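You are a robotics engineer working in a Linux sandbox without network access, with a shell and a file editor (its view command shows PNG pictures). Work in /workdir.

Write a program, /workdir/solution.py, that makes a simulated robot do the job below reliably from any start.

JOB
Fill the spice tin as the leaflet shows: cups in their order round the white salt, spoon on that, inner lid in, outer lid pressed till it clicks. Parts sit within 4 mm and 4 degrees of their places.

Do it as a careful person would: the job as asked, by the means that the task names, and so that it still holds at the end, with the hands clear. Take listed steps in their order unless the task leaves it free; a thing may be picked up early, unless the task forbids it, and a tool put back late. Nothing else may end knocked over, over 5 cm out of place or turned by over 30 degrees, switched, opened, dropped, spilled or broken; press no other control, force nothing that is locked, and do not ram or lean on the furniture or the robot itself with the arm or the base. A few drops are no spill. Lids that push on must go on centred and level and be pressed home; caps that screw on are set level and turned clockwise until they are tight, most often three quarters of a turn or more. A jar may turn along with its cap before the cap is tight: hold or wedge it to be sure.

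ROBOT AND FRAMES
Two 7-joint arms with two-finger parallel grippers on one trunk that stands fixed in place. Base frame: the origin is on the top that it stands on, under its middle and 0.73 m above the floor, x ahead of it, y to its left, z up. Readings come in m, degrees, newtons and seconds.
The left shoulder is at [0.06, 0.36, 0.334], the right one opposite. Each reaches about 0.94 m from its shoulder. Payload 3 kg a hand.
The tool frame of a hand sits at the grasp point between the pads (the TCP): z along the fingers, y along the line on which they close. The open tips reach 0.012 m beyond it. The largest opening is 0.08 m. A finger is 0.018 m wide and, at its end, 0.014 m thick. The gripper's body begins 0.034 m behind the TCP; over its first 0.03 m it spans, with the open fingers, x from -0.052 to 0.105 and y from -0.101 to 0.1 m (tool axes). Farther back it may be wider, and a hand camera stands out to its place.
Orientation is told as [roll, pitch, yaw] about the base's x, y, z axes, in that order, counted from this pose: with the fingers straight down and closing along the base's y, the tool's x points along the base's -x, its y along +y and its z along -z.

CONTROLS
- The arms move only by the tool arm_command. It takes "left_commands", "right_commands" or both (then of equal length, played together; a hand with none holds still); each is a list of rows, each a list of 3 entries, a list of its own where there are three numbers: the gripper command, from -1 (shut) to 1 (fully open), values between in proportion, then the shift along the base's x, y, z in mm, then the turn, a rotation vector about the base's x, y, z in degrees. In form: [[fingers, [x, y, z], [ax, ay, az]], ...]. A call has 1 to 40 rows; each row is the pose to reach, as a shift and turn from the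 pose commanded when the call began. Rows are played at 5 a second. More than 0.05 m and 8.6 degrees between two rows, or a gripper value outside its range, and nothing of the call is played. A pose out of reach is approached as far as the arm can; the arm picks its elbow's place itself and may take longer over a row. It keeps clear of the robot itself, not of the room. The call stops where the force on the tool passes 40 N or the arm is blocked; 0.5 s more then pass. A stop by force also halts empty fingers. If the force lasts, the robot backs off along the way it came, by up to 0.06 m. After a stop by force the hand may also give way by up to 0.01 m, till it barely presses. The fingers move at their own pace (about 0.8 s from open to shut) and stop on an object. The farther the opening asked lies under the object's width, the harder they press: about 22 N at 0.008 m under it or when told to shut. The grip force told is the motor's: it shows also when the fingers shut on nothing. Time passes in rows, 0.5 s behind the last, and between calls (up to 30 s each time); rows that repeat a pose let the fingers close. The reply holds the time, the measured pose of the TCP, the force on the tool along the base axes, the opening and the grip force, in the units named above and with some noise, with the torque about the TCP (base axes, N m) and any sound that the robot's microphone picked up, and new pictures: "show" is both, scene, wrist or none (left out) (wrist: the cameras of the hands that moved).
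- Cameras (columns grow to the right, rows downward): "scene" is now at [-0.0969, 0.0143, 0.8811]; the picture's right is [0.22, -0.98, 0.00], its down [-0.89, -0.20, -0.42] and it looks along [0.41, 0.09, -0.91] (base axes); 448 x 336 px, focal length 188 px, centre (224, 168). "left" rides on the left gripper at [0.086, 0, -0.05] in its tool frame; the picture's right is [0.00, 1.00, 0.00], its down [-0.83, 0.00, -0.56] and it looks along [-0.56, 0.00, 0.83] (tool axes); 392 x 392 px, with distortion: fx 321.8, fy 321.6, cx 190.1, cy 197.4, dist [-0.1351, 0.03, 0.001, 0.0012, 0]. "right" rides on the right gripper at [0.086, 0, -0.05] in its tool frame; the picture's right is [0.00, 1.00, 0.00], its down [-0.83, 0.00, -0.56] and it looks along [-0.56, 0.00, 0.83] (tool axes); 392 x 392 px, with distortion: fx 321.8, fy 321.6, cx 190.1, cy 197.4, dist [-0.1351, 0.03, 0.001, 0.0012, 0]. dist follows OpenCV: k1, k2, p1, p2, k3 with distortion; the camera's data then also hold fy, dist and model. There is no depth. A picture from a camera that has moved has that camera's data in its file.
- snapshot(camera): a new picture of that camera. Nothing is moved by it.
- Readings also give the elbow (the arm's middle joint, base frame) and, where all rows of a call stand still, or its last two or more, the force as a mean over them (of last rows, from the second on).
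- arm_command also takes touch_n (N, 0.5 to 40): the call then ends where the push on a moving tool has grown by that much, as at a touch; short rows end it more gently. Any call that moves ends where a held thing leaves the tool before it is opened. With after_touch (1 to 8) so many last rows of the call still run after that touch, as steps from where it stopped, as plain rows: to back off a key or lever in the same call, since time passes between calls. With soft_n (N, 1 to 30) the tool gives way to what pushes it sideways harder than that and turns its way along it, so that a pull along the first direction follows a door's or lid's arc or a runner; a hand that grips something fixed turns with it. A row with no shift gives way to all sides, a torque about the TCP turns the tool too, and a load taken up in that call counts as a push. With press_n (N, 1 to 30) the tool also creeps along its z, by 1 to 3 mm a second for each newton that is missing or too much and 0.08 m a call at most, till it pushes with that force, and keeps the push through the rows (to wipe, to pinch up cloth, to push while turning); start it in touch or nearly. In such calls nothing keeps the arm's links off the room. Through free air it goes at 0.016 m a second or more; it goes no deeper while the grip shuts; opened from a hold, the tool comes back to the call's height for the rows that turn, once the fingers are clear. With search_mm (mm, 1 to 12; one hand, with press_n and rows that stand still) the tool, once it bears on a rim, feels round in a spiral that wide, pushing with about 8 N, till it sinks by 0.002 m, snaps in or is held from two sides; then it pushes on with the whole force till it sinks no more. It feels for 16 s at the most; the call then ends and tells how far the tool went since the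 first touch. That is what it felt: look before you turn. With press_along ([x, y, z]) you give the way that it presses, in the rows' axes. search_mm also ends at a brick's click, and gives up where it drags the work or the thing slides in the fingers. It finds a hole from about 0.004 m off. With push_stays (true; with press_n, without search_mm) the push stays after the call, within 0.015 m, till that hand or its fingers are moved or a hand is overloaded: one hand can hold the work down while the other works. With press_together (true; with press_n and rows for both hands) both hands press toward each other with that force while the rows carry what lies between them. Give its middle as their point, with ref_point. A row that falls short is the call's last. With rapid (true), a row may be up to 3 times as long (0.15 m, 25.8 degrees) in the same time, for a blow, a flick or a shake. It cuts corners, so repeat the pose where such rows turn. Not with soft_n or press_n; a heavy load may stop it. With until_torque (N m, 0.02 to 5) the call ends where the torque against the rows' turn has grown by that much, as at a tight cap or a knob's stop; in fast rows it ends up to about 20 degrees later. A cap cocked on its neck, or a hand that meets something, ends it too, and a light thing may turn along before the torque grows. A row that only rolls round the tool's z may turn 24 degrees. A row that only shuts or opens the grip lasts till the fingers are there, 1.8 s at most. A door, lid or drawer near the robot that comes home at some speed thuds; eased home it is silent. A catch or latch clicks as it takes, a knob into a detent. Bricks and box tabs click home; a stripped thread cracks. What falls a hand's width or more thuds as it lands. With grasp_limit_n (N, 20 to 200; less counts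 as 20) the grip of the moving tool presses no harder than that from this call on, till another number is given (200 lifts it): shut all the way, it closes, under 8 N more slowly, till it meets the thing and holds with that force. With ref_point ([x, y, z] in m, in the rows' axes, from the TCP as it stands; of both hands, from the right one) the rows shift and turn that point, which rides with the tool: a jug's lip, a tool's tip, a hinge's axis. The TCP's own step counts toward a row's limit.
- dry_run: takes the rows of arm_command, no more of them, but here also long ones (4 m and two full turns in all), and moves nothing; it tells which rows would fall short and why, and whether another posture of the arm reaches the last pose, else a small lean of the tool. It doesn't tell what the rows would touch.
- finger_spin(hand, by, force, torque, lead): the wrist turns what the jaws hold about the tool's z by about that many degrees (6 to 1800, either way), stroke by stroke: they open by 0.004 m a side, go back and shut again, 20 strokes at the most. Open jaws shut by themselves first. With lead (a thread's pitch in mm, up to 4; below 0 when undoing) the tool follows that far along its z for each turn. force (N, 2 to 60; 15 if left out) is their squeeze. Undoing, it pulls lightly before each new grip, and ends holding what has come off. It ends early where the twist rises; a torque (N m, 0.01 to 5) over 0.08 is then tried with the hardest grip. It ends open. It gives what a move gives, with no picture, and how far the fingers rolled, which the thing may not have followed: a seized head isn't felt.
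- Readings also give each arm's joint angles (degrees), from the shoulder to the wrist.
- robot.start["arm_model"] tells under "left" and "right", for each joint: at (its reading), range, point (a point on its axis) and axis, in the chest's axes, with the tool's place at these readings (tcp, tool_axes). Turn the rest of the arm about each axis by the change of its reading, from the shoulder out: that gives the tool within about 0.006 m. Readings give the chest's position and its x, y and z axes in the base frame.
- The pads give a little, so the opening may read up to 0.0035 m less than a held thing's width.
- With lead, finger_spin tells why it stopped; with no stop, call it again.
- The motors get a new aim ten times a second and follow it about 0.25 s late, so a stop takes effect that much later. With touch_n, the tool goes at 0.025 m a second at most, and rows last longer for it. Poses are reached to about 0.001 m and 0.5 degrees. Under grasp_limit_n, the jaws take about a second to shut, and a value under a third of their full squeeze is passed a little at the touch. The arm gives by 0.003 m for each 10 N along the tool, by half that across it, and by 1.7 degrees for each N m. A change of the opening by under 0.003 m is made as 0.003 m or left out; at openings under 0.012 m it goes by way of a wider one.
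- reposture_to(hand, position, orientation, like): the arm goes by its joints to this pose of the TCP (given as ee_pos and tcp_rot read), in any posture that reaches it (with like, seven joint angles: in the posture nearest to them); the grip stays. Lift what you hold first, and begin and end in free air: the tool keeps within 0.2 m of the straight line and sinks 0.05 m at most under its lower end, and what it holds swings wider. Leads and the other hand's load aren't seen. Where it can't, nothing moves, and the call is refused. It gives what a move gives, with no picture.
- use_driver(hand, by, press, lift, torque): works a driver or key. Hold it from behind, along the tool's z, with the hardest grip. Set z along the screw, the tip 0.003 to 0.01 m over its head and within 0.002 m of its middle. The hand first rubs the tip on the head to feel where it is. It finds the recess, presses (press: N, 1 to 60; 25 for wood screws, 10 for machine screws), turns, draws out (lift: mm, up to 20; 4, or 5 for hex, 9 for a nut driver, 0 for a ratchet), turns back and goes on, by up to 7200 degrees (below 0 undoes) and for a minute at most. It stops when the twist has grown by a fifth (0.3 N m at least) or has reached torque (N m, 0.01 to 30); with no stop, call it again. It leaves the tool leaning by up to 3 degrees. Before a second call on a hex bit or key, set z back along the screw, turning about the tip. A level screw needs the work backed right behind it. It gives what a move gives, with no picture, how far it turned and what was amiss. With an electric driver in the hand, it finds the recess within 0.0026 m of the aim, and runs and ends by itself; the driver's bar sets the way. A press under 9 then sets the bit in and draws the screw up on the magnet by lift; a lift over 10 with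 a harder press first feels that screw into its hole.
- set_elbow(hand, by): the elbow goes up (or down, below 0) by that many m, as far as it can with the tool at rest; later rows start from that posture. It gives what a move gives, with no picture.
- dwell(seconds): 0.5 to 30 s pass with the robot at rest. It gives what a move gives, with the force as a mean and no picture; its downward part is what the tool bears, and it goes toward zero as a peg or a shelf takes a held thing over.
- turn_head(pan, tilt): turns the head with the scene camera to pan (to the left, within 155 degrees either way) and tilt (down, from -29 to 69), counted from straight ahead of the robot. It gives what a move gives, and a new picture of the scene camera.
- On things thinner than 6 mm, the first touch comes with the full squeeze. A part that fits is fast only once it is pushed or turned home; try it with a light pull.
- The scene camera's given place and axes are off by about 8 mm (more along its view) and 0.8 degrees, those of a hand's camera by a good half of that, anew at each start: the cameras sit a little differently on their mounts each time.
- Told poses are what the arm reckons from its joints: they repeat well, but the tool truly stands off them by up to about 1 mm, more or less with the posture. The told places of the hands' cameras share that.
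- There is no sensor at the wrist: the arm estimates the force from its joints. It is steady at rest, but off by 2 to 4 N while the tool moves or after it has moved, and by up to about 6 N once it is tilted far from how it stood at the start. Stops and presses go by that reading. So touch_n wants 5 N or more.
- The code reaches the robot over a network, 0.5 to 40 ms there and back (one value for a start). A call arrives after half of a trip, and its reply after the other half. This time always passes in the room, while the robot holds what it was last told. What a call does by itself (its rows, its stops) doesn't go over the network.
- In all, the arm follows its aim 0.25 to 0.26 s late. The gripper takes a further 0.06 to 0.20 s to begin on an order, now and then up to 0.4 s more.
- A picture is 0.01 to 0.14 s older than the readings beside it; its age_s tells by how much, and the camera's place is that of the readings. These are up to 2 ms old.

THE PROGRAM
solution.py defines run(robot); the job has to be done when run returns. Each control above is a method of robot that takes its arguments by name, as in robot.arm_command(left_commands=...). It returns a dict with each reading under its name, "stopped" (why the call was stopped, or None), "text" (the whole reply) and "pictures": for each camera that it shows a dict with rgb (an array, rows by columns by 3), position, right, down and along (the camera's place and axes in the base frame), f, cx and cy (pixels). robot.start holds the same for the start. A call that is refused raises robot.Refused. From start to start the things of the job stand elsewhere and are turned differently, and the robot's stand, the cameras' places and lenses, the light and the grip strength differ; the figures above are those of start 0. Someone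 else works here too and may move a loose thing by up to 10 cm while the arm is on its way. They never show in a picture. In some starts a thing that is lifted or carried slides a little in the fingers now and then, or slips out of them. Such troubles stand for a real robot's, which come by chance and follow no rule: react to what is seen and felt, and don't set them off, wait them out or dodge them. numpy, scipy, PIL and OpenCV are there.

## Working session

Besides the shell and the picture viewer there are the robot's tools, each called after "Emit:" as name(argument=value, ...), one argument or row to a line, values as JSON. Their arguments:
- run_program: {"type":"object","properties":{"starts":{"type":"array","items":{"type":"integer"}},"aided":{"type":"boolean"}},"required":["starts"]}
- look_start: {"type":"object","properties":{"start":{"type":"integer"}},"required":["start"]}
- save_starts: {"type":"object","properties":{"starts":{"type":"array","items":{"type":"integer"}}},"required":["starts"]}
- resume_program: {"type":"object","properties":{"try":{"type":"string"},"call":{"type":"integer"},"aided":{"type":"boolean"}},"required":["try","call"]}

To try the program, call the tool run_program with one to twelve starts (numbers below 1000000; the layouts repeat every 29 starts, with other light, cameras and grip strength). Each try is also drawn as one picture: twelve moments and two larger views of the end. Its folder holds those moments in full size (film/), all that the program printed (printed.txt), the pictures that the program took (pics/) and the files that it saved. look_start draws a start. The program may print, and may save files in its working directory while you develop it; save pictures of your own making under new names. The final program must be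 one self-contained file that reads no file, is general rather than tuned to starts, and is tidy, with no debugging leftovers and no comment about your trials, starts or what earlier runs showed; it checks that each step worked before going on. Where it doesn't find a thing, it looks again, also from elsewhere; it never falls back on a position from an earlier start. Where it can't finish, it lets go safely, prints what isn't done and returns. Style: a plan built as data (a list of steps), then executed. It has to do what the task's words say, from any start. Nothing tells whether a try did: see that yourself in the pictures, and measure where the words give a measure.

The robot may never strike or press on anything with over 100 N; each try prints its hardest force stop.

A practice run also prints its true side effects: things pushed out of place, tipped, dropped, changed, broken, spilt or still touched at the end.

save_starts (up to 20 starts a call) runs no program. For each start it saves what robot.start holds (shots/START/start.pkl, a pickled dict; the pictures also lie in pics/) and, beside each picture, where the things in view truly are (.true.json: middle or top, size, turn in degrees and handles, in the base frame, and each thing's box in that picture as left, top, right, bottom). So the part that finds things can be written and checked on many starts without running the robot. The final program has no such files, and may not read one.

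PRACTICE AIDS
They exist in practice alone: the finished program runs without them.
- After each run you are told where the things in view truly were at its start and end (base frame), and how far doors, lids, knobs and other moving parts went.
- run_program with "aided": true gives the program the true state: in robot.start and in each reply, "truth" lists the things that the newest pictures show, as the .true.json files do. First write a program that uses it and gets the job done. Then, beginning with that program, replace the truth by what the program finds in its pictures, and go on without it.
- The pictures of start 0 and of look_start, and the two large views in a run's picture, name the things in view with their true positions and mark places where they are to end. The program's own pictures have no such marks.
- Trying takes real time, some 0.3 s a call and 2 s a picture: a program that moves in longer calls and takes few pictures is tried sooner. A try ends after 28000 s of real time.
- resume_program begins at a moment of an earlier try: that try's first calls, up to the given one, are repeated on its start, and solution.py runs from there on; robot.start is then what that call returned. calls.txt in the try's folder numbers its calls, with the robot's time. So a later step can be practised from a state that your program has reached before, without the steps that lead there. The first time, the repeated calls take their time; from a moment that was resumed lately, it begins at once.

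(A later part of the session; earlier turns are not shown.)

```bash
cd /workdir && cat src/b_vision.py src/d_table.py; cat dbg.py; cat spy.py
```

```text
# ---------------------------------------------------------------- seeing

class View:
    """A picture, balanced on the board's colour, with the geometry of its camera."""

    def __init__(self, picture, arm=None):
        self.arm = arm
        self.told_pos = np.array(picture["position"], float)
        self.told_axes = np.array([picture[key] for key in ("right", "down", "along")], float).T
        self.focal = np.array([picture["f"], picture.get("fy", picture["f"])])
        self.middle = np.array([picture["cx"], picture["cy"]])
        self.dist = np.array(picture.get("dist", np.zeros(5)), float)
        rgb = cv2.GaussianBlur(picture["rgb"].astype(np.float32), (0, 0), 0.6)
        red, green, blue = np.moveaxis(rgb, -1, 0)
        self.teal = (green > 1.22 * red + 2) & (blue > 1.08 * red) & (blue < 1.35 * green)
        self.paint(rgb * (TEAL / np.median(rgb[self.teal], axis=0)) if self.teal.mean() > 0.02 else rgb)
        self.clear = np.ones(rgb.shape[:2], np.uint8)
        if arm:
            self.hide_fingers(arm)

    def paint(self, rgb):
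        slope = np.tensordot([1j, 1], np.gradient(np.log(rgb + 12), axis=(0, 1)), 1)
        doubled = (slope * slope).sum(-1)
        self.rgb, self.slopes = rgb, np.dstack([doubled.real, doubled.imag, (np.abs(slope) ** 2).sum(-1)]).astype(np.float32)

    def hide_fingers(self, arm):
        for side in (-1, 1):
            for inner, outer, low, high in ((-0.002, 0.018, 0.015, -0.014), (0.002, 0.034, -0.008, -0.036)):
                corners = [(x, side * (arm.opening / 2 + y), z)
                           for x in (-0.012, 0.012) for y in (inner, outer) for z in (low, high)]
                pixels = self.pixels(arm.pose.pos + corners @ arm.pose.axes.T)
                cv2.fillConvexPoly(self.clear, cv2.convexHull(np.clip(pixels, -500, 900).astype(np.int32)), 0)

    def into(self, tin):
        """The same view, of only what shows through the tin's opening."""
        view = copy(self)
        opening = tin.top + 0.98 * (tin.rim() - tin.top)
        view.clear = self.clear & cv2.fillConvexPoly(0 * self.clear, self.pixels(opening).round().astype(np.int32), 1)
        return view

    def wood(self):
        """The same view, with warm colours white and all others dark."""
        view, (red, _, blue) = copy(self), np.moveaxis(self.rgb, -1, 0)
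        view.paint(np.dstack([300 * np.clip((red - blue) / (red + blue + 10), 0.1, 0.3)] * 3))
        return view

    def pixels(self, points):
        """Where points show, given how the camera sits on its mount."""
        mount = self.arm.mount if self.arm else np.zeros(6)
        local = (points - self.told_pos - self.told_axes @ mount[:3]) @ (self.told_axes @ turn(mount[3:]))
        x, y = (np.clip(local[..., k] / np.maximum(local[..., 2], 1e-3), -1.6, 1.6) for k in (0, 1))
        k1, k2, p1, p2, k3 = self.dist
        r2 = x * x + y * y
        radial = 1 + r2 * (k1 + r2 * (k2 + r2 * k3))
        bent = (x * radial + 2 * p1 * x * y + p2 * (r2 + 2 * x * x), y * radial + p1 * (r2 + 2 * y * y) + 2 * p2 * x * y)
        return np.stack(bent, -1) * self.focal + self.middle - 0.5

    def read(self, pixels, image):
        """An image's values at a two-dimensional array of pixels, and which of these are in sight."""
        pixels = pixels.astype(np.float32)
        return (cv2.remap(image.astype(np.float32), pixels, None, cv2.INTER_LINEAR),
                cv2.remap(self.clear, pixels, None, cv2.INTER_NEAREST) > 0)

    def edges(self, blur):
        """At each pixel, how clear an edge is near, as a vector at twice the angle of its normal."""
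        slopes = cv2.GaussianBlur(self.slopes, (0, 0), blur)
        return slopes[..., :2] / (slopes[..., 2:] + 0.004)

    def grain(self, point):
        """The length that one pixel covers at a point."""
        return np.linalg.norm(point - self.told_pos) / self.focal[0]


def match(views, rim, shifts, slack):
    """How well the edges in the views follow a rim at each of its shifts: 1 at best."""
    total, count = np.zeros((2, len(shifts)))
    for view in views:
        middles = rim.mean(0) + shifts
        near = np.flatnonzero((np.abs(view.pixels(middles) - view.middle) < 1.15 * view.middle).all(-1))
        if len(near):
            edges = view.edges(slack / view.grain(middles[near].mean(0)))
            for part in np.array_split(near, len(near) // 4000 + 1):
                pixels = view.pixels(shifts[part, None] + rim)
                edge, seen = view.read(pixels, edges)
                along = (np.roll(pixels, 1, 1) - np.roll(pixels, -1, 1)) @ [1, 1j]
                total[part] -= ((edge @ [1, 1j] * along.conj() / (along + 1e-9)).real * seen).sum(1)
                count[part] += seen.sum(1)
    return total / np.maximum(count, 0.7 * len(rim))


def search(views, guesses, shifts, slack=0.0012):
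    """Tries guesses of a thing's pose, level ones by preference, at each shift of a grid.

    Returns the local bests as (score, thing), the best first.
    """
    scores = np.array([match(views, guess.rim()[::3], shifts.reshape(-1, 3), slack) - 0.15 * np.hypot(*guess.axis[:2])
                       for guess in guesses]).reshape(-1, *shifts.shape[:2])
    best = scores.max(0)
    tops = np.argwhere((best == maximum_filter(best, 9)) & (best > 0.1))
    found = [(best[i, j], guesses[scores[:, i, j].argmax()].shifted(shifts[i, j])) for i, j in tops]
    return sorted(found, key=lambda entry: -entry[0])


def trace(view, thing, band):
    """Follows the outermost clear edge in a band round a thing's rim.

    Returns a function that tells by how many pixels that edge misses the rim of the thing in another pose.
    """
    pixels = view.pixels(thing.rim())
    along = np.roll(pixels, -1, 0) - np.roll(pixels, 1, 0)
    normals = along[:, ::-1] * [-1, 1] / (np.linalg.norm(along, axis=1, keepdims=True) + 1e-9)
    reach = int(4 * max(band / view.grain(thing.top), 1.5)) + 4
    offsets = np.arange(reach, -reach - 1, -1) / 4
    colours, seen = view.read(pixels[:, None] + offsets[:, None] * normals[:, None], view.rgb)
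    slope = 4 * np.linalg.norm(gaussian_filter1d(colours, 1.5, axis=1, order=1, mode="nearest"), axis=-1)
    inner = slope[:, 1:-1]
    crest = (inner > slope[:, :-2]) & (inner >= slope[:, 2:]) & (inner > np.maximum(4, 0.3 * slope.max(1, keepdims=True)))
    kept = seen.all(1) & crest.any(1)
    edge = (pixels + offsets[1 + crest.argmax(1), None] * normals)[kept]
    return lambda other: ((edge - view.pixels(other.rim()[kept])) * normals[kept]).sum(1)


def fit(views, thing, freedom, bands=(0.003, 0.002, 0.0012, 0.001)):
    """Fits a thing's rim to the edges by the motions that it is free to make, and counts the rim points on them."""
    for band in bands:
        traces = [trace(view, thing, band) for view in views]

        def misses(v):
            moved = thing.moved(v[1:] @ freedom)
            return np.concatenate([miss(moved) - v[0] for miss in traces] + [3 * v[:1], 0.1 * v[1:]])

        best = least_squares(misses, np.zeros(1 + len(freedom)), loss="cauchy", f_scale=0.6)
        thing = thing.moved(best.x[1:] @ freedom)
    return thing, (np.abs(best.fun[:-len(best.x)]) < 0.9).sum() / len(thing.shape.rim)


def refine(views, guesses, possible=lambda thing: True):
    """The thing as it shows near the best of some guesses, or None."""
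    shifts = grid(0, 0.012, 0.012, 0.001)
    found = [(score, near) for guess in guesses for score, near in search(views, [guess], shifts, 0.0008)[:1]
             if score > 0.35 and possible(near)]
    if not found:
        return None
    near = max(found, key=lambda entry: entry[0])[1]
    thing, share = fit(views, near, near.freedom())
    return thing if share > 0.3 else None


def calibrate(arm, views, tin):
    """Solves for the camera's seat on its mount from views of the tin's rim. Returns the tin, or None."""
    traces = []
    for view in views:
        guesses = [tin.shifted(rise * UP) for rise in np.arange(-0.018, 0.019, 0.003)]
        for _, guess in search([view], guesses, grid(0, 0.024, 0.024, 0.002), 0.0015)[:1]:
            seen, share = fit([view], guess, FLOAT)
            if share > 0.45:
                traces.append(trace(view, seen, 0.0015))
    if len(traces) < 4:
        return None

    def misses(v):
        arm.mount = v[:6] * [0.001, 0.001, 0.001, 1, 1, 1]
        return np.concatenate([miss(tin.moved(v[6:8] @ SLIDE)) - v[8] for miss in traces] + [v[:3] / 4, v[3:6] / 0.3, 3 * v[8:]])

    before = arm.mount
    best = least_squares(misses, least_squares(misses, np.zeros(9)).x, loss="cauchy", f_scale=0.8)
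    if np.median(np.abs(misses(best.x))) < 1.2:
        return tin.moved(best.x[6:8] @ SLIDE)
    arm.mount = before
    return None


def spice_misses(views, cup, names):
    """How unlike each of these spices the inside of a cup looks."""
    points = cup.top + np.multiply.outer([0.2, 0.4, 0.6], cup.rim()[::4] - cup.top)
    samples = np.vstack([rgb[seen] for rgb, seen in (view.read(view.pixels(points), view.rgb) for view in views)])
    rgb = np.median(samples, axis=0) if len(samples) else TEAL
    tint, brightness = (rgb[:2] + 3) / (rgb.sum() + 9), max(rgb.sum() / TEAL.sum(), 0.25)
    colours = np.array([SPICE_COLOURS[name] for name in names])
    return np.hypot(np.linalg.norm(tint - colours[:, :2], axis=1), 0.05 * np.log(brightness / colours[:, 2]))


# ---------------------------------------------------------------- the table

class Table:
    """Where the things are, as far as that is known."""

    def __init__(self):
        self.board, self.tin = Thing("board", BOARD), Thing("tin", TIN)
        self.cups = [Thing(name, CUP) for name in CUP_BEARINGS]
        self.spoon, self.rest = Thing("spoon", SPOON), Thing("spoon rest", REST)
        self.inner_lid, self.outer_lid = Thing("inner lid", INNER_LID), Thing("outer lid", OUTER_LID)
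        self.parts = self.cups + [self.spoon, self.inner_lid, self.outer_lid]

    def place_of(self, part):
        place = self.tin.top + (part.shape.seat - TIN.height) * UP
        slot = CUP_BEARINGS.get(part.name)
        return place if slot is None else place + CUP_CIRCLE * heading(slot)

    def in_tin(self, part):
        return part.top is not None and self.tin.top is not None and gap(part.top, self.tin.top) < 0.075

    def by_wall(self, part):
        """Whether a part is a cup in the tin's ring, where the wall hides much of it."""
        return part.shape is CUP and self.in_tin(part) and gap(part.top, self.tin.top) > 0.025

    def in_place(self, part):
        if not self.in_tin(part):
            return False
        miss = part.top - self.place_of(part)
        turned = abs(wrap(part.yaw - SPOON_BEARING)) if part.shape is SPOON else 0
        return np.hypot(*miss[:2]) < 0.003 and abs(miss[2]) < 0.003 and not part.leans() and turned < 3

    def blocked(self, part):
        """Whether another cup stands in a cup's place."""
        return part.shape is CUP and any(gap(cup.top, self.place_of(part)) < 0.053
                                         for cup in self.cups if cup is not part and self.in_tin(cup))

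    def move_tin(self, seen):
        """Takes over a new sighting of the tin; what is in it goes along."""
        for part in filter(self.in_tin, self.parts):
            part.top = part.top + seen.top - self.tin.top
        self.tin.adopt(seen)

    def things(self, but=None):
        """The things that may be in the way of handling a part."""
        things = self.parts + [self.tin]
        if but is None or but.shape is not SPOON or but.top[2] < BOARD_TOP + SPOON.height + REST.height / 2:
            things.append(self.rest)
        return [thing for thing in things if thing.top is not None and (but is None or thing.name != but.name)]

    def room(self, poses, tips, part=None):
        """The least distance to anything but the part from the hand, with these further points, at these poses."""
        points = np.vstack([pose.pos + np.vstack([HAND_POINTS, tips]) @ pose.axes.T for pose in poses])
        lowest = min((pose.pos + HAND_POINTS @ pose.axes.T)[:, 2].min() for pose in poses)
        x, y, z = (points - at_height(self.board.top, 0)).T
        leaflet = np.maximum((z - LEAFLET_SLOPE * (x - BOARD_HALF[0])) / np.hypot(1, LEAFLET_SLOPE),
                             np.abs(y) - LEAFLET_HALF_WIDTH)
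        return min([leaflet.min(), 0.008 + lowest - BOARD_TOP] + [thing.distance(points).min() for thing in self.things(part)])

    def inset(self, points):
        """How far each point lies inside the board's edge."""
        return (BOARD_HALF - np.abs((points - self.board.top) @ self.board.frame())[..., :2]).min(-1)

    def floored(self, points):
        """Points brought to the height of what a small thing would stand on there."""
        in_tin = np.linalg.norm((points - self.tin.top)[..., :2], axis=-1) < 0.075
        floors = BOARD_TOP * (self.inset(points) > -0.009) + (CUP.seat - CUP.height) * in_tin
        return points * [1, 1, 0] + floors[..., None] * UP

    def stances(self, part):
        """The ways in which a part may stand about where it is: on the board, on the table or over the edge."""
        borne = self.inset(part.top + part.span() * spokes(48)) > -0.005
        ways = part.stances(BOARD_TOP) + part.stances(0) * (not borne.all())
        if 0 < borne.mean() < 1:
            slope = np.degrees(np.arctan2(BOARD_TOP, part.span() * (1 + max(0, np.cos(np.pi * borne.mean())))))
            axis = turn(lean_towards(bearing(-spokes(48)[borne].mean(0)), slope)) @ UP
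            ways.append(Thing(part.name, part.shape, part.rise(axis) * UP, axis))
        return [way.shifted(at_height(part.top, 0)) for way in ways]

    def can_stand(self, part):
        """Whether a part neither sinks into the board nor floats beside it."""
        inset, heights = self.inset(part.foot()), part.foot()[:, 2]
        sinks = ((inset > 0.005) & (heights < BOARD_TOP - 0.003)).any()
        return not sinks and (heights.min() < 0.002 or (inset > -0.005).mean() >= 0.5)

    def spots(self, step):
        """A grid over the board and the table round it, up to the leaflet."""
        return grid(at_height(self.board.top, 0) - [0.04, 0, 0], BOARD_HALF[0] + 0.05, BOARD_HALF[1] + 0.11, step)

    # Finding the things in pictures

    def find_board(self, views):
        """Finds the board where a rectangle of its size covers the most teal; tells whether there is such a place."""
        points = grid(np.array([0.35, 0, BOARD_TOP]), 0.4, 0.75, 0.005)
        teal = np.zeros(points.shape[:2])
        for view in views:
            teal = np.maximum(teal, np.multiply(*view.read(view.pixels(points), view.teal)))
        cover = cv2.blur(teal, tuple(int(side) + 1 for side in BOARD_HALF[::-1] / 0.0025), borderType=cv2.BORDER_CONSTANT)
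        if cover.max() < 0.3:
            return False
        guess = Thing("board", BOARD, points[cover > 0.997 * cover.max()].mean(0))
        self.board.adopt(fit(views, guess, SPIN, (0.015, 0.008, 0.004))[0])
        return True

    def find_tin(self, views):
        """The tin's rough place. Under its outer lid it shows as that."""
        guesses = self.tin.stances(BOARD_TOP) + self.outer_lid.stances(BOARD_TOP + OUTER_LID.seat - OUTER_LID.height)
        for score, seen in search(views, guesses, self.spots(0.003), 0.002)[:1]:
            if score > 0.5:
                return Thing("tin", TIN, at_height(seen.top, BOARD_TOP + TIN.height))
        raise Trouble("the tin was not found")

    def find_lid(self, lid, views):
        """Looks for a lid that lies flat or over the board's edge, then for one that leans on something."""
        seat = BOARD_TOP + lid.shape.seat - lid.shape.height
        flat = lid.stances(BOARD_TOP) + lid.stances(0, (0, 6)) + lid.stances(seat)
        leaning = [guess for floor in (BOARD_TOP, BOARD_TOP + CUP.seat, self.tin.top[2])
                   for guess in lid.stances(floor, (0, 8, 16, 25, 35))]
        rival = self.outer_lid.top if lid is self.inner_lid else None
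        for guesses in (flat, leaning):
            for score, guess in search(views, guesses, self.spots(0.003), 0.0015):
                mistaken = (gap(guess.top, self.tin.top) < 0.05 and guess.top[2] < self.place_of(lid)[2] - 0.003
                            or rival is not None and gap(guess.top, rival) < 0.03)
                seen = self.sight(views, guess) if score > 0.5 and not mistaken else None
                if seen:
                    return seen
        return None

    def find_cups(self, views, inside):
        """Finds the missing cups round the tin and in it, and tells them apart by their spices."""
        guesses, found = self.cups[0].stances(0, (0, 22)), []
        for pictures, spots in ((views, self.spots(0.0025)), (inside, grid(self.tin.top, 0.065, 0.065, 0.002))):
            found += [(score, cup, pictures) for score, cup in search(pictures, guesses, self.floored(spots))
                      if score > 0.45 and (gap(cup.top, self.tin.top) < 0.1) == (pictures is inside)]
        missing = [cup for cup in self.cups if cup.top is None]
        known, seen, costs = [cup for cup in self.cups if cup not in missing], [], []
        for score, cup, pictures in sorted(found, key=lambda entry: -entry[0]):
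            misses = spice_misses(pictures, cup, [other.name for other in missing])
            if misses.min() < 0.06 and all(gap(cup.top, other.top) > 0.045 for other in known + seen):
                seen.append(self.sight(pictures, cup) or cup)
                costs.append(misses + 0.15 * (1 - score))
        not_found = np.full((len(missing), len(missing)), 0.13)
        for cup, pick in zip(missing, linear_sum_assignment(np.vstack([*costs, not_found]).T)[1]):
            cup.adopt(seen[pick] if pick < len(seen) else None)

    def find_spoon(self, views, inside):
        """Looks for round bowls, and among them for the one with a handle: first by its colour, then by any edges."""
        guesses = [Thing("spoon", SPOON, -BOWL_OFFSET * heading(yaw), UP, yaw) for yaw in range(0, 360, 8)]
        places = []
        for pictures, spots, floors in ((views, self.spots(0.002), (0, REST.height)),
                                        (inside, grid(self.tin.top, 0.08, 0.08, 0.001), (0.02, CUP.height))):
            ways = [way for floor in floors for way in Thing("bowl", BOWL).stances(floor)]
            bowls = [bowl.top for _, bowl in search(pictures, ways, self.floored(spots))[:60]]
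            places += [(pictures, np.array([bowls]))] if bowls else []
        for tint in (View.wood, copy):
            found = [(score, guess, pictures) for pictures, bowls in places
                     for score, guess in search(list(map(tint, pictures)), guesses, bowls)[:1] if score > 0.55]
            if found:
                _, guess, pictures = max(found, key=lambda entry: entry[0])
                return self.sight(pictures, guess)
        return None

    def recognise(self, views, inside):
        """Looks for the parts that are missing. Inside: the views that look into the tin."""
        for lid in (self.outer_lid, self.inner_lid):
            if lid.top is None:
                lid.adopt(self.find_lid(lid, views))
        if any(cup.top is None for cup in self.cups):
            self.find_cups(views, inside)
        if self.spoon.top is None:
            self.spoon.adopt(self.find_spoon(views, inside))
            if self.rest.top is None and self.spoon.top is not None and not self.in_tin(self.spoon):
                self.rest.adopt(self.spoon.shifted(-SPOON.height * UP))

    def sight(self, views, part):
        """The part as the views show it near where it should be, or None."""
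        if self.in_tin(part) and part.top[2] < self.tin.top[2]:
            views = [view.into(self.tin) for view in views]
        if part.shape is SPOON:
            guesses = [part.moved(turned * SPIN[2]) for turned in range(-12, 13, 4)]
            return refine([view.wood() for view in views], guesses) or refine(views, guesses)
        if self.in_tin(part):
            return refine(views, [Thing(part.name, MOUTH, part.top, part.axis) if part.shape is CUP else part])
        if tilt(part.axis) > 7.5 and self.inset(part.top) > 0.01 or part.foot()[:, 2].min() > 0.02:
            return refine(views, self.stances(part) + [part])
        return refine(views, self.stances(part), self.can_stand)

    def tin_stands(self, view):
        """Whether the tin and the cups in it show where they should."""
        shifts = grid(0, 0.012, 0.012, 0.001).reshape(-1, 3)
        marks = [self.tin] + [cup for cup in self.cups if self.in_place(cup)]
        scores = sum(match([view], mark.rim()[::3], shifts, 0.0008) for mark in marks)
        return scores.max() > 0.15 and np.linalg.norm(shifts[scores.argmax()]) < 0.0055




# ---- practice only
import pickle, sys, time
D=[];ROB=[]
def note(*a): open('log.txt','a').write(f"{ROB[0].n} "+' '.join(str(x) for x in a)+'\n')
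def fmt(t): return 'None' if t is None or t.top is None else f"{(1000*t.top).round(1).tolist()} t{tilt(t.axis):.0f}@{bearing(t.axis):.0f}"+(f" yaw {t.yaw:.1f}" if t.shape is SPOON else '')
_look=Arm.look
def look(a):
    r=a.robot.snapshot(camera=a.name);f=sys._getframe(1)
    tag=f.f_code.co_name+'/'+f.f_back.f_code.co_name
    D.append(dict(tag=tag,hand=a.name,pic=r['pictures'][a.name],pos=a.pose.pos,yaw=a.pose.yaw,lean=a.pose.lean,opening=a.opening,n=a.robot.n,mount=a.mount.copy(),
                  known={t.name:(t.top,t.axis,t.yaw) for t in JOB[0].table.parts+[JOB[0].table.tin,JOB[0].table.board]}))
    return View(r['pictures'][a.name],a)
Arm.look=look
JOB=[]
def wrapm(cls,name,before=None,after=None):
    f=getattr(cls,name)
    def g(s,*a,**k):
        if before: before(s,*a,**k)
        r=f(s,*a,**k)
        if after: after(s,r,*a,**k)
        return r
    setattr(cls,name,g)
def show(s,r,*a):
    for t in [s.table.board,s.table.tin]+s.table.parts: note('   ',t.name,fmt(t))
wrapm(Job,'__init__',after=lambda s,r,*a:JOB.append(s))
wrapm(Job,'survey',before=lambda s:note('SURVEY'),after=show)
wrapm(Job,'inspect',after=lambda s,r,a,parts:note('  inspect',*[f"{p.name[:4]}{(1000*(p.top-s.table.place_of(p)))[:2].round(1)}"+(f'{p.yaw:.1f}' if p.shape is SPOON else '')+('' if s.done(p) else ' NOT DONE') for p in parts]))
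wrapm(Job,'measure_tin',after=lambda s,r,a,t:note('  tin',a.name,fmt(s.table.tin),(a.mount*[1000,1000,1000,1,1,1]).round(1)))
wrapm(Job,'take',before=lambda s,p,m:note('TAKE',p.name,m.arm.name,'yaw',round(m.yaw),'lean',m.lean,'size',m.grip.size))
wrapm(Job,'set_down',after=lambda s,r,a,g:note('  down',round(1000*r,1),'o',a.opening))
wrapm(Table,'sight',after=lambda s,r,v,p:len(v)==1 and sys._getframe(2).f_code.co_name in('confirm','put_in') and note('  sight',p.name,fmt(r),'' if r is None else (1000*(r.top-p.top)).round(1)))
_ti=Trouble.__init__
def ti(s,*a): _ti(s,*a);note('TROUBLE',*a)
Trouble.__init__=ti
run0=run
def run(robot):
    if 'arm_model' not in robot.start: robot.start.update({k:v for k,v in pickle.load(open('/workdir/shots/0/start.pkl','rb')).items() if k in('arm_model',)})
    ROB.append(Spy(robot));t=time.process_time()
    try: run0(ROB[0])
    finally: pickle.dump(dict(D=D),open('data2.pkl','wb'));note('cpu',round(time.process_time()-t))
class Spy:
    def __init__(s,r): s.r=r;s.start=r.start;s.Refused=r.Refused;s.n=0;s.f=open('spy.txt','w')
    def __getattr__(s,k):
        def g(**a):
            o=getattr(s.r,k)(**a);s.n+=1
            std=('time','left_','right_','chest','head pan','right joints','left joints','stops so far')
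            hands=[h for h in('left','right') if h+'_commands' in a or a.get('camera')==h]
            h=hands[0] if hands else 'left'
            s.f.write(f"{s.n} {k} {h} { {x:y for x,y in a.items() if 'commands' not in x} } t={o.get('time')} {o.get(h+'_ee_pos')} {o.get(h+'_tcp_rot')} o={o.get(h+'_opening')} F={o.get(h+'_force')} E={o.get(h+'_elbow')} J={o.get(h+'_joint angles')} "+' | '.join(l for l in o['text'].split('\n') if not l.startswith(std))[:400]+'\n');s.f.flush()
            return o
        return g
```

```bash
cd /workdir && cat runs/029_start28/log.txt | tail -40; ls runs/029_start28; cat sp.sh; tail -30 runs/029_start28/printed.txt
```

```text
303 TAKE outer lid right yaw 9 lean 35 size (0.025, 0.035)
323   tin right [347.8, -20.1, 82.0] t0@0 [-6.9  0.3 -3.1 -0.3  0.4 -0.3]
326   sight outer lid [229.4, -330.9, 49.0] t0@0 [0.1 3.5 0. ]
328   sight outer lid [229.4, -330.7, 49.0] t0@0 [-0.   0.2  0. ]
335   down 10.5 o 0.0311
337   down 9.0 o 0.0311
339   down 8.6 o 0.0311
341   down 7.4 o 0.0311
344   down 6.1 o 0.0311
347   down 7.1 o 0.0311
349   down 7.2 o 0.0311
351   down 7.4 o 0.0311
353   down 6.2 o 0.0311
355   down 6.6 o 0.0311
357   down 8.6 o 0.0311
359   down 7.0 o 0.0311
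361   down 7.2 o 0.0311
361 TROUBLE the outer lid does not go down into its place
362 TROUBLE the right arm did not get through: stopped in row 26 (right hand): the force on the tool passed its limit at 40 N (the readings are from after the stop); the commanded pose is now the measured one
367 SURVEY
405   tin left [350.6, -14.6, 82.0] t0@0 [ 4.7  0.1  3.   0.4  0.3 -0.3]
408     board [351.3, -18.7, 12.0] t0@0
408     tin [350.6, -14.6, 82.0] t0@0
408     salt [351.1, -15.4, 54.0] t0@0
408     turmeric [407.9, -14.6, 54.0] t0@0
408     nigella [380.1, -62.1, 54.0] t0@0
408     chilli [322.5, -64.0, 54.0] t0@0
408     fennel [294.5, -13.8, 54.0] t0@0
408     rock salt [322.6, 34.0, 54.0] t0@0
408     cumin [378.1, 33.8, 54.0] t0@0
408     spoon [348.8, -13.4, 46.0] t0@0 yaw 88.9
408     inner lid [350.6, -14.6, 75.0] t0@0
408     outer lid [246.8, -330.3, 49.0] t0@0
411 TAKE outer lid right yaw 9 lean 28 size (0.025, 0.035)
431   tin right [352.2, -15.5, 82.0] t0@0 [-7.6  0.2 -2.8 -0.3  0.5 -0.2]
434   sight outer lid [248.7, -330.7, 49.0] t0@0 [ 1.9 -0.4  0. ]
436   sight outer lid [248.9, -330.9, 49.0] t0@0 [ 0.2 -0.2  0. ]
444   down 0.3 o 0.0311
452   sight outer lid [352.5, -15.8, 110.0] t0@0 [ 0.3 -0.2  0. ]
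453 cpu 30
calls.txt
data2.pkl
film
film.png
log.txt
pics
printed.txt
solution.py
spy.txt
#!/bin/bash
sed -n "$2,$3p" runs/$1/spy.txt | grep -v -E 'snapshot' | sed 's/ E=.*\] J=[^]]*\]//; s/arm_command //; s/; the commanded pose is now the measured one//; s/t=None None None o=None F=None E=None J=None//' | cut -c1-${4:-230}
Trouble: the outer lid does not go down into its place
Trouble: the right arm did not get through: stopped in row 26 (right hand): the force on the tool passed its limit at 40 N (the readings are from after the stop); the commanded pose is now the measured one
The tin is filled and closed.
```

```bash
cd /workdir && ./sp.sh 029_start28 325 367 260; ls runs/029_start28/film runs/029_start28/pics | head -40; cat runs/029_start28/calls.txt | sed -n 328,366p
```

```text
325 right {} t=566.1 [0.2778, -0.3271, 0.112] [0.6, 35.0, 9.0] o=0.0522 F=[1.0, 0.3, 1.2] 
327 right {'touch_n': 6} t=567.7 [0.2657, -0.3259, 0.0944] [0.6, 35.0, 9.0] o=0.0522 F=[-0.2, 0.4, 1.0] 
329 right {'touch_n': 6} t=574.9 [0.2291, -0.3311, 0.042] [0.6, 35.0, 9.0] o=0.0522 F=[0.5, 1.2, 1.0] 
330 right {} t=576.6 [0.2292, -0.3311, 0.042] [0.5, 35.1, 8.9] o=0.0311 F=[-0.2, 1.2, 0.0] 
331 right {} t=577.3 [0.2292, -0.3312, 0.0419] [0.5, 35.1, 9.0] o=0.0311 F=[0.1, -0.7, 1.8] 
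332 right {} t=578.9 [0.246, -0.3282, 0.0967] [0.5, 35.0, 8.8] o=0.0311 F=[-1.5, 0.5, -1.7] 
333 right {} t=583.8 [0.3452, -0.0206, 0.1275] [0.1, 35.6, 49.9] o=0.0311 F=[-2.4, -3.8, 0.9] 
334 right {} t=584.5 [0.3467, -0.0204, 0.1274] [0.9, 35.2, 50.1] o=0.0311 F=[-3.3, -2.9, -0.5] 
335 right {'touch_n': 6} t=587.2 [0.3477, -0.0205, 0.1134] [0.9, 35.5, 50.0] o=0.0311 F=[-1.3, 1.0, -1.7] stopped in row 10 (right hand): the force on the tool changed by as much as was asked; the commanded pose now lies on the row's line, as far along as the 
336 right {} t=588.1 [0.3485, -0.0198, 0.1173] [0.8, 34.8, 50.4] o=0.0311 F=[-1.5, -0.3, -0.8] 
337 right {'touch_n': 6} t=589.7 [0.3486, -0.0199, 0.1119] [0.4, 35.1, 50.3] o=0.0311 F=[-1.9, 1.3, -0.3] stopped in row 5 (right hand): the force on the tool changed by as much as was asked; the commanded pose now lies on the row's line, as far along as the t
338 right {} t=590.6 [0.3488, -0.0204, 0.1161] [0.8, 34.7, 50.0] o=0.0311 F=[-0.5, 1.5, -2.0] 
339 right {'touch_n': 6} t=592.1 [0.3486, -0.0198, 0.1115] [0.8, 35.1, 50.0] o=0.0311 F=[-1.1, 1.4, -1.5] stopped in row 5 (right hand): the force on the tool changed by as much as was asked; the commanded pose now lies on the row's line, as far along as the t
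340 right {} t=593.0 [0.3467, -0.019, 0.1159] [0.3, 34.8, 49.7] o=0.0311 F=[-0.8, 0.1, -1.3] 
341 right {'touch_n': 6} t=594.8 [0.3466, -0.0192, 0.1103] [0.6, 35.1, 49.9] o=0.0311 F=[-0.9, -0.1, 1.1] stopped in row 4 (right hand): the force on the tool changed by as much as was asked; the commanded pose now lies on the row's line, as far along as the t
342 right {} t=595.7 [0.346, -0.0208, 0.1139] [0.4, 34.6, 50.3] o=0.0311 F=[-0.9, 0.0, -0.3] 
343 right {'touch_n': 6} t=597.0 [0.347, -0.0201, 0.1092] [0.3, 35.1, 50.2] o=0.0311 F=[-1.4, -0.1, 3.9] 
344 right {'touch_n': 6} t=598.2 [0.3477, -0.0192, 0.109] [0.4, 35.1, 50.3] o=0.0311 F=[-1.4, 0.7, 0.9] stopped in row 4 (right hand): the force on the tool changed by as much as was asked; the commanded pose now lies on the row's line, as far along as the too
345 right {} t=599.1 [0.3455, -0.0227, 0.1131] [0.2, 34.4, 49.7] o=0.0311 F=[-1.4, 0.5, -1.8] 
346 right {} t=599.8 [0.347, -0.021, 0.113] [0.5, 35.5, 49.9] o=0.0311 F=[-1.4, 1.0, -1.4] 
347 right {'touch_n': 6} t=601.2 [0.3473, -0.0209, 0.11] [0.8, 35.5, 50.0] o=0.0311 F=[-1.7, 1.7, 0.6] stopped in row 3 (right hand): the force on the tool changed by as much as was asked; the commanded pose now lies on the row's line, as far along as the tool
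348 right {} t=602.1 [0.3484, -0.0218, 0.1133] [0.3, 34.9, 50.2] o=0.0311 F=[-1.5, 0.9, -0.7] 
349 right {'touch_n': 6} t=603.8 [0.3475, -0.0214, 0.1101] [1.0, 34.9, 50.7] o=0.0311 F=[-2.2, 3.0, 2.1] stopped in row 4 (right hand): the force on the tool changed by as much as was asked; the commanded pose now lies on the row's line, as far along as the to
350 right {} t=604.7 [0.3502, -0.0194, 0.1139] [-0.1, 35.2, 49.6] o=0.0311 F=[-1.4, 0.2, -1.3] 
351 right {'touch_n': 6} t=606.0 [0.3495, -0.0183, 0.1103] [0.3, 35.2, 49.5] o=0.0311 F=[-2.8, 2.3, 1.4] stopped in row 4 (right hand): the force on the tool changed by as much as was asked; the commanded pose now lies on the row's line, as far along as the to
352 right {} t=607.0 [0.3487, -0.0187, 0.1141] [-0.2, 34.9, 49.6] o=0.0311 F=[0.0, 1.2, -2.3] 
353 right {'touch_n': 6} t=608.7 [0.3484, -0.0188, 0.1091] [0.1, 35.1, 49.9] o=0.0311 F=[-1.8, 0.1, -0.9] stopped in row 4 (right hand): the force on the tool changed by as much as was asked; the commanded pose now lies on the row's line, as far along as the t
354 right {} t=609.6 [0.3453, -0.0197, 0.1127] [0.0, 35.1, 49.8] o=0.0311 F=[-0.6, 1.1, -1.7] 
355 right {'touch_n': 6} t=611.1 [0.3466, -0.0194, 0.1095] [-0.4, 35.1, 49.5] o=0.0311 F=[-0.2, -0.2, 1.4] stopped in row 3 (right hand): the force on the tool changed by as much as was asked; the commanded pose now lies on the row's line, as far along as the 
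356 right {} t=612.0 [0.3444, -0.0216, 0.1132] [1.2, 34.9, 50.4] o=0.0311 F=[-0.9, 1.8, -1.3] 
357 right {'touch_n': 6} t=613.3 [0.345, -0.0215, 0.1115] [0.6, 35.1, 49.8] o=0.0311 F=[-0.3, -0.1, -0.9] stopped in row 3 (right hand): the force on the tool changed by as much as was asked; the commanded pose now lies on the row's line, as far along as the t
358 right {} t=614.2 [0.347, -0.0223, 0.1157] [1.4, 34.9, 50.8] o=0.0311 F=[-1.9, 0.8, -1.8] 
359 right {'touch_n': 6} t=615.6 [0.3476, -0.0226, 0.1099] [1.4, 34.9, 50.8] o=0.0311 F=[-1.2, 0.6, 1.3] stopped in row 4 (right hand): the force on the tool changed by as much as was asked; the commanded pose now lies on the row's line, as far along as the to
360 right {} t=616.5 [0.3494, -0.0221, 0.1137] [0.6, 35.1, 49.9] o=0.0311 F=[-1.1, 1.3, -0.7] 
361 right {'touch_n': 6} t=618.1 [0.3486, -0.0209, 0.1101] [1.0, 35.3, 50.2] o=0.0311 F=[-3.2, 1.2, 0.1] stopped in row 4 (right hand): the force on the tool changed by as much as was asked; the commanded pose now lies on the row's line, as far along as the to
362 right {} t=624.1 [0.2505, -0.3284, 0.072] [-0.6, 33.9, 8.4] o=0.0311 F=[4.6, -0.7, -1.2] stopped in row 26 (right hand): the force on the tool passed its limit at 40 N (the readings are from after the stop)
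363 right {'touch_n': 6} t=626.0 [0.2509, -0.3289, 0.0635] [-0.6, 34.1, 8.7] o=0.0311 F=[5.3, -0.2, 0.5] stopped in row 7 (right hand): the force on the tool changed by as much as was asked; the commanded pose now lies on the row's line, as far along as the to
364 right {} t=628.3 [0.2514, -0.3289, 0.064] [-0.6, 33.8, 8.7] o=0.0462 F=[-0.2, 0.9, 0.5] 
365 right {} t=629.0 [0.2513, -0.3289, 0.064] [-0.6, 33.8, 8.7] o=0.0462 F=[-0.2, 0.9, 0.4] 
366 right {} t=630.3 [0.2485, -0.3287, 0.0746] [-0.4, 34.2, 8.3] o=0.0462 F=[-0.3, 0.6, -1.3] 
367 right {} t=631.5 [0.2908, -0.3221, 0.1369] [-0.4, 34.1, 8.7] o=0.0462 F=[-1.1, 0.7, -0.2] 
runs/029_start28/film:
00_0s.png
01_18s.png
02_50s.png
03_95s.png
04_121s.png
05_163s.png
06_238s.png
07_304s.png
08_378s.png
09_470s.png
10_616s.png
11_758s.png

runs/029_start28/pics:
000_left.json
000_left.png
000_right.json
000_right.png
000_scene.json
000_scene.png
004_scene.json
004_scene.png
009_left.json
009_left.png
012_left.json
012_left.png
015_left.json
015_left.png
019_left.json
019_left.png
022_left.json
022_left.png
026_left.json
026_left.png
032_left.json
032_left.png
035_left.json
035_left.png
039_left.json
328 567.7 s snapshot
329 574.9 s arm_command
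330 576.6 s arm_command
331 577.3 s arm_command
332 578.9 s arm_command
333 583.8 s arm_command
334 584.5 s arm_command
335 587.2 s arm_command
336 588.1 s arm_command
337 589.7 s arm_command
338 590.6 s arm_command
339 592.1 s arm_command
340 593.0 s arm_command
341 594.8 s arm_command
342 595.7 s arm_command
343 597.0 s arm_command
344 598.2 s arm_command
345 599.1 s arm_command
346 599.8 s arm_command
347 601.2 s arm_command
348 602.1 s arm_command
349 603.8 s arm_command
350 604.7 s arm_command
351 606.0 s arm_command
352 607.0 s arm_command
353 608.7 s arm_command
354 609.6 s arm_command
355 611.1 s arm_command
356 612.0 s arm_command
357 613.3 s arm_command
358 614.2 s arm_command
359 615.6 s arm_command
360 616.5 s arm_command
361 618.1 s arm_command
362 624.1 s arm_command
363 626.0 s arm_command
364 628.3 s arm_command
365 629.0 s arm_command
366 630.3 s arm_command
```

View /workdir/runs/029_start28/film/10_616s.png

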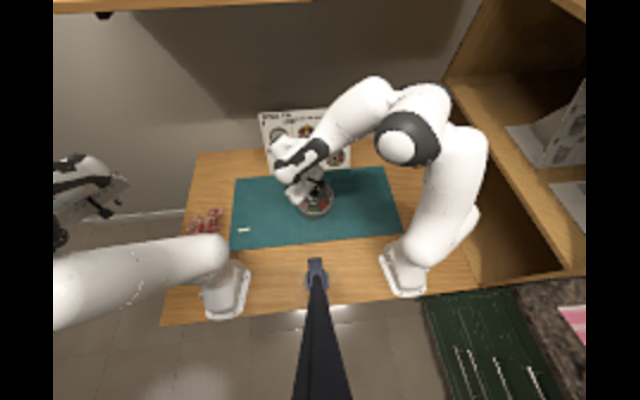

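```bash
cd /workdir && cat > solution.py <<'E'
def run(robot):
    for cam in ("right","scene"):
        r=robot.snapshot(camera=cam)
        print(r["right_ee_pos"], r["right_tcp_rot"], r["right_opening"])
        for t in r.get("truth",[]):
            if "outer" in str(t) or "tin" in str(t.get("name")): print(t)
E
```

```text
(no output)
```

Emit:
resume_program(
  try="runs/029_start28",
  call=334,
  aided=true,
)

```text
start 28: the program crashed; ended at 585 s after 1 calls; force stops 0; side effects: db lid is still touched; picture: runs/031_start28/film.png
truly, at the start (base frame, m): spice tin middle [0.346, -0.02, 0.047], turned -90.0 degrees; salt cup middle [0.481, 0.32, 0.031], turned 153.0 degrees; turmeric cup middle [0.174, -0.026, 0.031], turned -65.0 degrees; nigella cup middle [0.348, 0.322, 0.031], turned -131.0 degrees; chilli cup middle [0.483, 0.063, 0.031], turned -68.0 degrees; fennel cup middle [0.151, 0.172, 0.028], turned -28.0 degrees; rock salt cup middle [0.426, 0.232, 0.031], turned -62.0 degrees; cumin cup middle [0.179, 0.291, 0.031], turned -92.0 degrees; inner lid middle [0.443, -0.212, 0.023], turned -90.0 degrees; glass-topped lid middle [0.228, -0.331, 0.031], turned 177.0 degrees; spice tin leaflet middle [0.646, -0.02, 0.133], turned -90.0 degrees; teal styling board middle [0.351, -0.02, 0.006], turned -90.0 degrees
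truly, at the end (base frame, m): spice tin middle [0.35, -0.015, 0.047], turned -90.0 degrees; salt cup middle [0.35, -0.017, 0.035], turned 104.0 degrees; turmeric cup middle [0.408, -0.016, 0.035], turned -37.0 degrees; nigella cup middle [0.38, -0.063, 0.035], turned 180.0 degrees; chilli cup middle [0.322, -0.065, 0.035], turned 176.0 degrees; fennel cup middle [0.294, -0.014, 0.035], turned 15.0 degrees; rock salt cup middle [0.323, 0.033, 0.035], turned -103.0 degrees; cumin cup middle [0.379, 0.033, 0.035], turned 178.0 degrees; spice spoon middle [0.348, -0.015, 0.041], turned -91.0 degrees; inner lid middle [0.351, -0.017, 0.065], turned -87.0 degrees; glass-topped lid middle [0.347, -0.02, 0.116], turned -142.0 degrees; teal styling board middle [0.351, -0.02, 0.006], turned -90.0 degrees; spice tin leaflet middle [0.646, -0.02, 0.133], turned -90.0 degrees; red towel middle [0.271, 0.478, 0.025], its own corners [[0.364, 0.406, 0.001], [0.257, 0.498, 0.001], [0.221, 0.412, 0.001], [0.352, 0.522, 0.001]], 21% lying open
Traceback (most recent call last):
  File "solution.py", line 4, in run
    print(r["right_ee_pos"], r["right_tcp_rot"], r["right_opening"])
          ~^^^^^^^^^^^^^^^^
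KeyError: 'right_ee_pos'
```

Emit:
resume_program(
  try="runs/029_start28",
  call=363,
  aided=true,
)

```text
start 28: the program crashed; ended at 626 s after 1 calls; force stops 1, the hardest at 40 N; side effects: db lid is still touched; picture: runs/032_start28/film.png
truly, at the start (base frame, m): spice tin middle [0.346, -0.02, 0.047], turned -90.0 degrees; salt cup middle [0.481, 0.32, 0.031], turned 153.0 degrees; turmeric cup middle [0.174, -0.026, 0.031], turned -65.0 degrees; nigella cup middle [0.348, 0.322, 0.031], turned -131.0 degrees; chilli cup middle [0.483, 0.063, 0.031], turned -68.0 degrees; fennel cup middle [0.151, 0.172, 0.028], turned -28.0 degrees; rock salt cup middle [0.426, 0.232, 0.031], turned -62.0 degrees; cumin cup middle [0.179, 0.291, 0.031], turned -92.0 degrees; inner lid middle [0.443, -0.212, 0.023], turned -90.0 degrees; glass-topped lid middle [0.228, -0.331, 0.031], turned 177.0 degrees; spice tin leaflet middle [0.646, -0.02, 0.133], turned -90.0 degrees; teal styling board middle [0.351, -0.02, 0.006], turned -90.0 degrees
truly, at the end (base frame, m): spice tin middle [0.351, -0.015, 0.047], turned -90.0 degrees; salt cup middle [0.35, -0.017, 0.035], turned 104.0 degrees; turmeric cup middle [0.408, -0.016, 0.035], turned -37.0 degrees; nigella cup middle [0.38, -0.064, 0.035], turned -180.0 degrees; chilli cup middle [0.322, -0.065, 0.035], turned 177.0 degrees; fennel cup middle [0.295, -0.015, 0.035], turned 15.0 degrees; rock salt cup middle [0.323, 0.033, 0.035], turned -103.0 degrees; cumin cup middle [0.379, 0.033, 0.035], turned 178.0 degrees; inner lid middle [0.351, -0.017, 0.065], turned -87.0 degrees; glass-topped lid middle [0.248, -0.329, 0.051], turned 177.0 degrees; red towel middle [0.271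, 0.478, 0.025], its own corners [[0.364, 0.406, 0.001], [0.257, 0.498, 0.001], [0.221, 0.412, 0.001], [0.352, 0.522, 0.001]], 21% lying open; teal styling board middle [0.351, -0.02, 0.006], turned -90.0 degrees
Traceback (most recent call last):
  File "solution.py", line 4, in run
    print(r["right_ee_pos"], r["right_tcp_rot"], r["right_opening"])
          ~^^^^^^^^^^^^^^^^
KeyError: 'right_ee_pos'
```

```bash
cd /workdir && grep -E '^(30[0-9]|31[0-9]|32[0-9]|33[0-5]|36[1-7]) ' runs/029_start28/spy.txt | grep -v snapshot | sed 's/arm_command //' | cut -c1-250 | sed 's/ o=[0-9.]*//'; grep -n -E 'tin |SURVEY|TAKE' runs/029_start28/log.txt | head -30
```

```text
301 left {} t=535.0 [0.2998, 0.7006, 0.2401] [0.0, 0.1, 45.5] F=[-3.1, -0.8, -2.2] E=[-0.0221, 0.4199, 0.645] J=[-3.7, -23.2, -51.9, 148.8, -24.3, 48.8, 8.9] 
302 right {} t=538.0 [0.3859, -0.3105, 0.1989] [-0.2, 0.0, 8.7] F=[1.5, -0.9, -0.8] E=[-0.002, -0.3622, 0.6551] J=[6.1, -25.6, 3.1, 167.0, 1.8, 38.5, -1.3] 
303 dry_run right {} t=None None NoneNone F=None E=None J=None every row is in reach
304 right {} t=540.9 [0.3459, -0.0202, 0.1988] [-0.3, 0.1, 49.8] F=[1.6, -2.7, -1.2] E=[0.086, -0.3111, 0.6561] J=[28.5, -5.6, 21.7, 146.9, 2.9, 38.4, -1.9] 
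305 reposture_to left {'hand': 'right', 'position': [0.3459223411211884, -0.019962992381148292, 0.2], 'orientation': [0, 0, np.float64(49.939409016702)], 'like': [np.float64(49.939409016702), -5.6, 0, 146.9, 0, 38.4, 0]} t=542.2 [0.2998, 0.7005, 0.24
306 dry_run right {} t=None None NoneNone F=None E=None J=None every row is in reach
307 right {} t=545.5 [0.3461, -0.0197, 0.1815] [0.3, 0.0, -20.0] F=[-0.1, -1.1, 1.2] E=[0.1, -0.3071, 0.6542] J=[39.9, -3.0, 10.1, 147.6, 1.0, 35.1, 69.1] 
309 dry_run right {} t=None None NoneNone F=None E=None J=None every row is in reach
310 right {} t=548.1 [0.3695, 0.0063, 0.2495] [0.3, 10.0, 15.0] F=[-0.1, -1.3, -0.7] E=[0.1099, -0.303, 0.652] J=[40.0, -1.3, 8.0, 131.5, 6.9, 58.1, 28.9] 
312 dry_run right {} t=None None NoneNone F=None E=None J=None every row is in reach
313 right {} t=550.8 [0.3649, 0.0027, 0.1456] [0.5, 25.2, 50.0] F=[-0.9, 0.8, 2.2] E=[0.1762, -0.2321, 0.6111] J=[46.0, 17.2, 3.9, 122.8, -0.8, 65.2, 0.6] 
315 dry_run right {} t=None None NoneNone F=None E=None J=None every row is in reach
316 right {} t=552.3 [0.388, -0.0167, 0.2487] [0.3, 10.1, 50.1] F=[-0.3, -0.9, -0.4] E=[0.113, -0.3041, 0.6512] J=[43.2, -1.0, 3.2, 130.9, -0.3, 60.2, -3.5] 
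318 dry_run right {} t=None None NoneNone F=None E=None J=None every row is in reach
319 right {} t=554.9 [0.3796, 0.0215, 0.2036] [0.2, 19.8, 85.0] F=[-0.4, -1.3, 1.4] E=[0.148, -0.253, 0.6299] J=[46.3, 10.5, 7.2, 123.1, -12.5, 64.3, -24.1] 
321 dry_run right {} t=None None NoneNone F=None E=None J=None every row is in reach
322 right {} t=557.8 [0.3289, -0.03, 0.2016] [0.5, 0.1, 120.2] F=[1.3, -0.9, -1.1] E=[0.0789, -0.3291, 0.659] J=[45.4, -8.4, 5.6, 149.8, 1.4, 39.0, -70.4] 
324 right {} t=563.0 [0.3861, -0.311, 0.1988] [0.2, 0.0, 8.8] F=[-1.1, -1.0, -1.2] E=[-0.001, -0.374, 0.655] J=[10.2, -25.7, -2.1, 167.0, -1.1, 38.6, 0.5] 
325 right {} t=566.1 [0.2778, -0.3271, 0.112] [0.6, 35.0, 9.0] F=[1.0, 0.3, 1.2] E=[0.106, -0.355, 0.657] J=[10.4, -6.4, -2.1, 164.5, 0.0, 56.9, -0.4] 
327 right {'touch_n': 6} t=567.7 [0.2657, -0.3259, 0.0944] [0.6, 35.0, 9.0] F=[-0.2, 0.4, 1.0] E=[0.1191, -0.351, 0.6549] J=[10.7, -4.1, -1.8, 166.4, 0.6, 52.8, -0.3] 
329 right {'touch_n': 6} t=574.9 [0.2291, -0.3311, 0.042] [0.6, 35.0, 9.0] F=[0.5, 1.2, 1.0] E=[0.1711, -0.3409, 0.6399] J=[10.8, 5.6, -1.4, 171.0, 1.5, 38.5, -0.9] 
330 right {} t=576.6 [0.2292, -0.3311, 0.042] [0.5, 35.1, 8.9] F=[-0.2, 1.2, 0.0] E=[0.1711, -0.3409, 0.6399] J=[10.8, 5.6, -1.4, 170.9, 1.5, 38.5, -0.8] 
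331 right {} t=577.3 [0.2292, -0.3312, 0.0419] [0.5, 35.1, 9.0] F=[0.1, -0.7, 1.8] E=[0.1719, -0.341, 0.64] J=[10.8, 5.7, -1.4, 170.9, 1.4, 38.5, -0.8] 
332 right {} t=578.9 [0.246, -0.3282, 0.0967] [0.5, 35.0, 8.8] F=[-1.5, 0.5, -1.7] E=[0.1008, -0.3551, 0.6579] J=[10.6, -7.4, -1.5, 169.9, 0.6, 52.6, 0.0] 
333 right {} t=583.8 [0.3452, -0.0206, 0.1275] [0.1, 35.6, 49.9] F=[-2.4, -3.8, 0.9] E=[0.2081, -0.2349, 0.597] J=[32.4, 22.2, 18.1, 120.8, -6.0, 73.9, 5.0] 
334 right {} t=584.5 [0.3467, -0.0204, 0.1274] [0.9, 35.2, 50.1] F=[-3.3, -2.9, -0.5] E=[0.2092, -0.2371, 0.597] J=[32.0, 22.1, 18.1, 120.9, -5.5, 73.5, 4.5] 
335 right {'touch_n': 6} t=587.2 [0.3477, -0.0205, 0.1134] [0.9, 35.5, 50.0] F=[-1.3, 1.0, -1.7] E=[0.2161, -0.232, 0.591] J=[32.2, 24.0, 17.8, 120.6, -6.0, 72.3, 4.8] stopped in row 10 (right hand): the force on the tool changed by as much 
361 right {'touch_n': 6} t=618.1 [0.3486, -0.0209, 0.1101] [1.0, 35.3, 50.2] F=[-3.2, 1.2, 0.1] E=[0.2179, -0.2321, 0.5899] J=[31.9, 24.4, 17.9, 120.6, -6.4, 71.7, 4.7] stopped in row 4 (right hand): the force on the tool changed by as much 
362 right {} t=624.1 [0.2505, -0.3284, 0.072] [-0.6, 33.9, 8.4] F=[4.6, -0.7, -1.2] E=[0.1349, -0.3481, 0.6519] J=[9.1, -1.2, 0.3, 169.3, 0.0, 45.8, 0.8] stopped in row 26 (right hand): the force on the tool passed its limit at 40 N (the rea
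363 right {'touch_n': 6} t=626.0 [0.2509, -0.3289, 0.0635] [-0.6, 34.1, 8.7] F=[5.3, -0.2, 0.5] E=[0.148, -0.346, 0.6481] J=[9.1, 1.2, 0.3, 168.8, -0.3, 44.1, 0.8] stopped in row 7 (right hand): the force on the tool changed by as much as wa
364 right {} t=628.3 [0.2514, -0.3289, 0.064] [-0.6, 33.8, 8.7] F=[-0.2, 0.9, 0.5] E=[0.1461, -0.346, 0.6491] J=[9.1, 0.9, 0.3, 169.0, -0.3, 43.9, 0.8] 
365 right {} t=629.0 [0.2513, -0.3289, 0.064] [-0.6, 33.8, 8.7] F=[-0.2, 0.9, 0.4] E=[0.1461, -0.346, 0.6491] J=[9.1, 0.9, 0.3, 169.0, -0.3, 43.9, 0.8] 
366 right {} t=630.3 [0.2485, -0.3287, 0.0746] [-0.4, 34.2, 8.3] F=[-0.3, 0.6, -1.3] E=[0.131, -0.3479, 0.653] J=[9.1, -2.0, 0.3, 169.5, 0.3, 46.7, 0.7] 
367 right {} t=631.5 [0.2908, -0.3221, 0.1369] [-0.4, 34.1, 8.7] F=[-1.1, 0.7, -0.2] E=[0.0861, -0.355, 0.66] J=[9.0, -10.0, 0.4, 162.4, 0.0, 61.7, 0.5] 
1:0 SURVEY
2:42   tin left [345.9, -20.0, 82.0] t0@0 [ 2.7 -1.4  2.8 -0.   0.7 -0.8]
4:45     tin [345.9, -20.0, 82.0] t0@0
15:47 TAKE salt left yaw -5 lean 0 size (0.017, 0.021)
20:70 TAKE turmeric left yaw -28 lean 0 size (0.017, 0.021)
25:93 TAKE nigella left yaw -7 lean 0 size (0.017, 0.021)
30:116 TAKE chilli left yaw -5 lean 0 size (0.017, 0.021)
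35:139 TAKE fennel left yaw -36 lean 38 size (0.048, 0.058)
40:158 TAKE fennel left yaw -83 lean 0 size (0.017, 0.021)
45:181 TAKE rock salt left yaw -19 lean 0 size (0.017, 0.021)
50:203 TAKE cumin left yaw -29 lean 44 size (0.048, 0.058)
55:221 TAKE cumin left yaw -23 lean 0 size (0.017, 0.021)
60:243 TAKE spoon left yaw 0 lean 27 size (0.038, 0.047)
65:261 TAKE spoon left yaw -99 lean 0 size (0.004, 0.0095)
70:283 TAKE inner lid left yaw -56 lean 0 size (0.017, 0.025)
75:303 TAKE outer lid right yaw 9 lean 35 size (0.025, 0.035)
76:323   tin right [347.8, -20.1, 82.0] t0@0 [-6.9  0.3 -3.1 -0.3  0.4 -0.3]
94:367 SURVEY
95:405   tin left [350.6, -14.6, 82.0] t0@0 [ 4.7  0.1  3.   0.4  0.3 -0.3]
97:408     tin [350.6, -14.6, 82.0] t0@0
108:411 TAKE outer lid right yaw 9 lean 28 size (0.025, 0.035)
109:431   tin right [352.2, -15.5, 82.0] t0@0 [-7.6  0.2 -2.8 -0.3  0.5 -0.2]
```

```bash
cd /workdir && cat > solution.py <<'E'
def run(robot):
    r=robot.snapshot(camera="scene")
E
```

```text
(no output)
```

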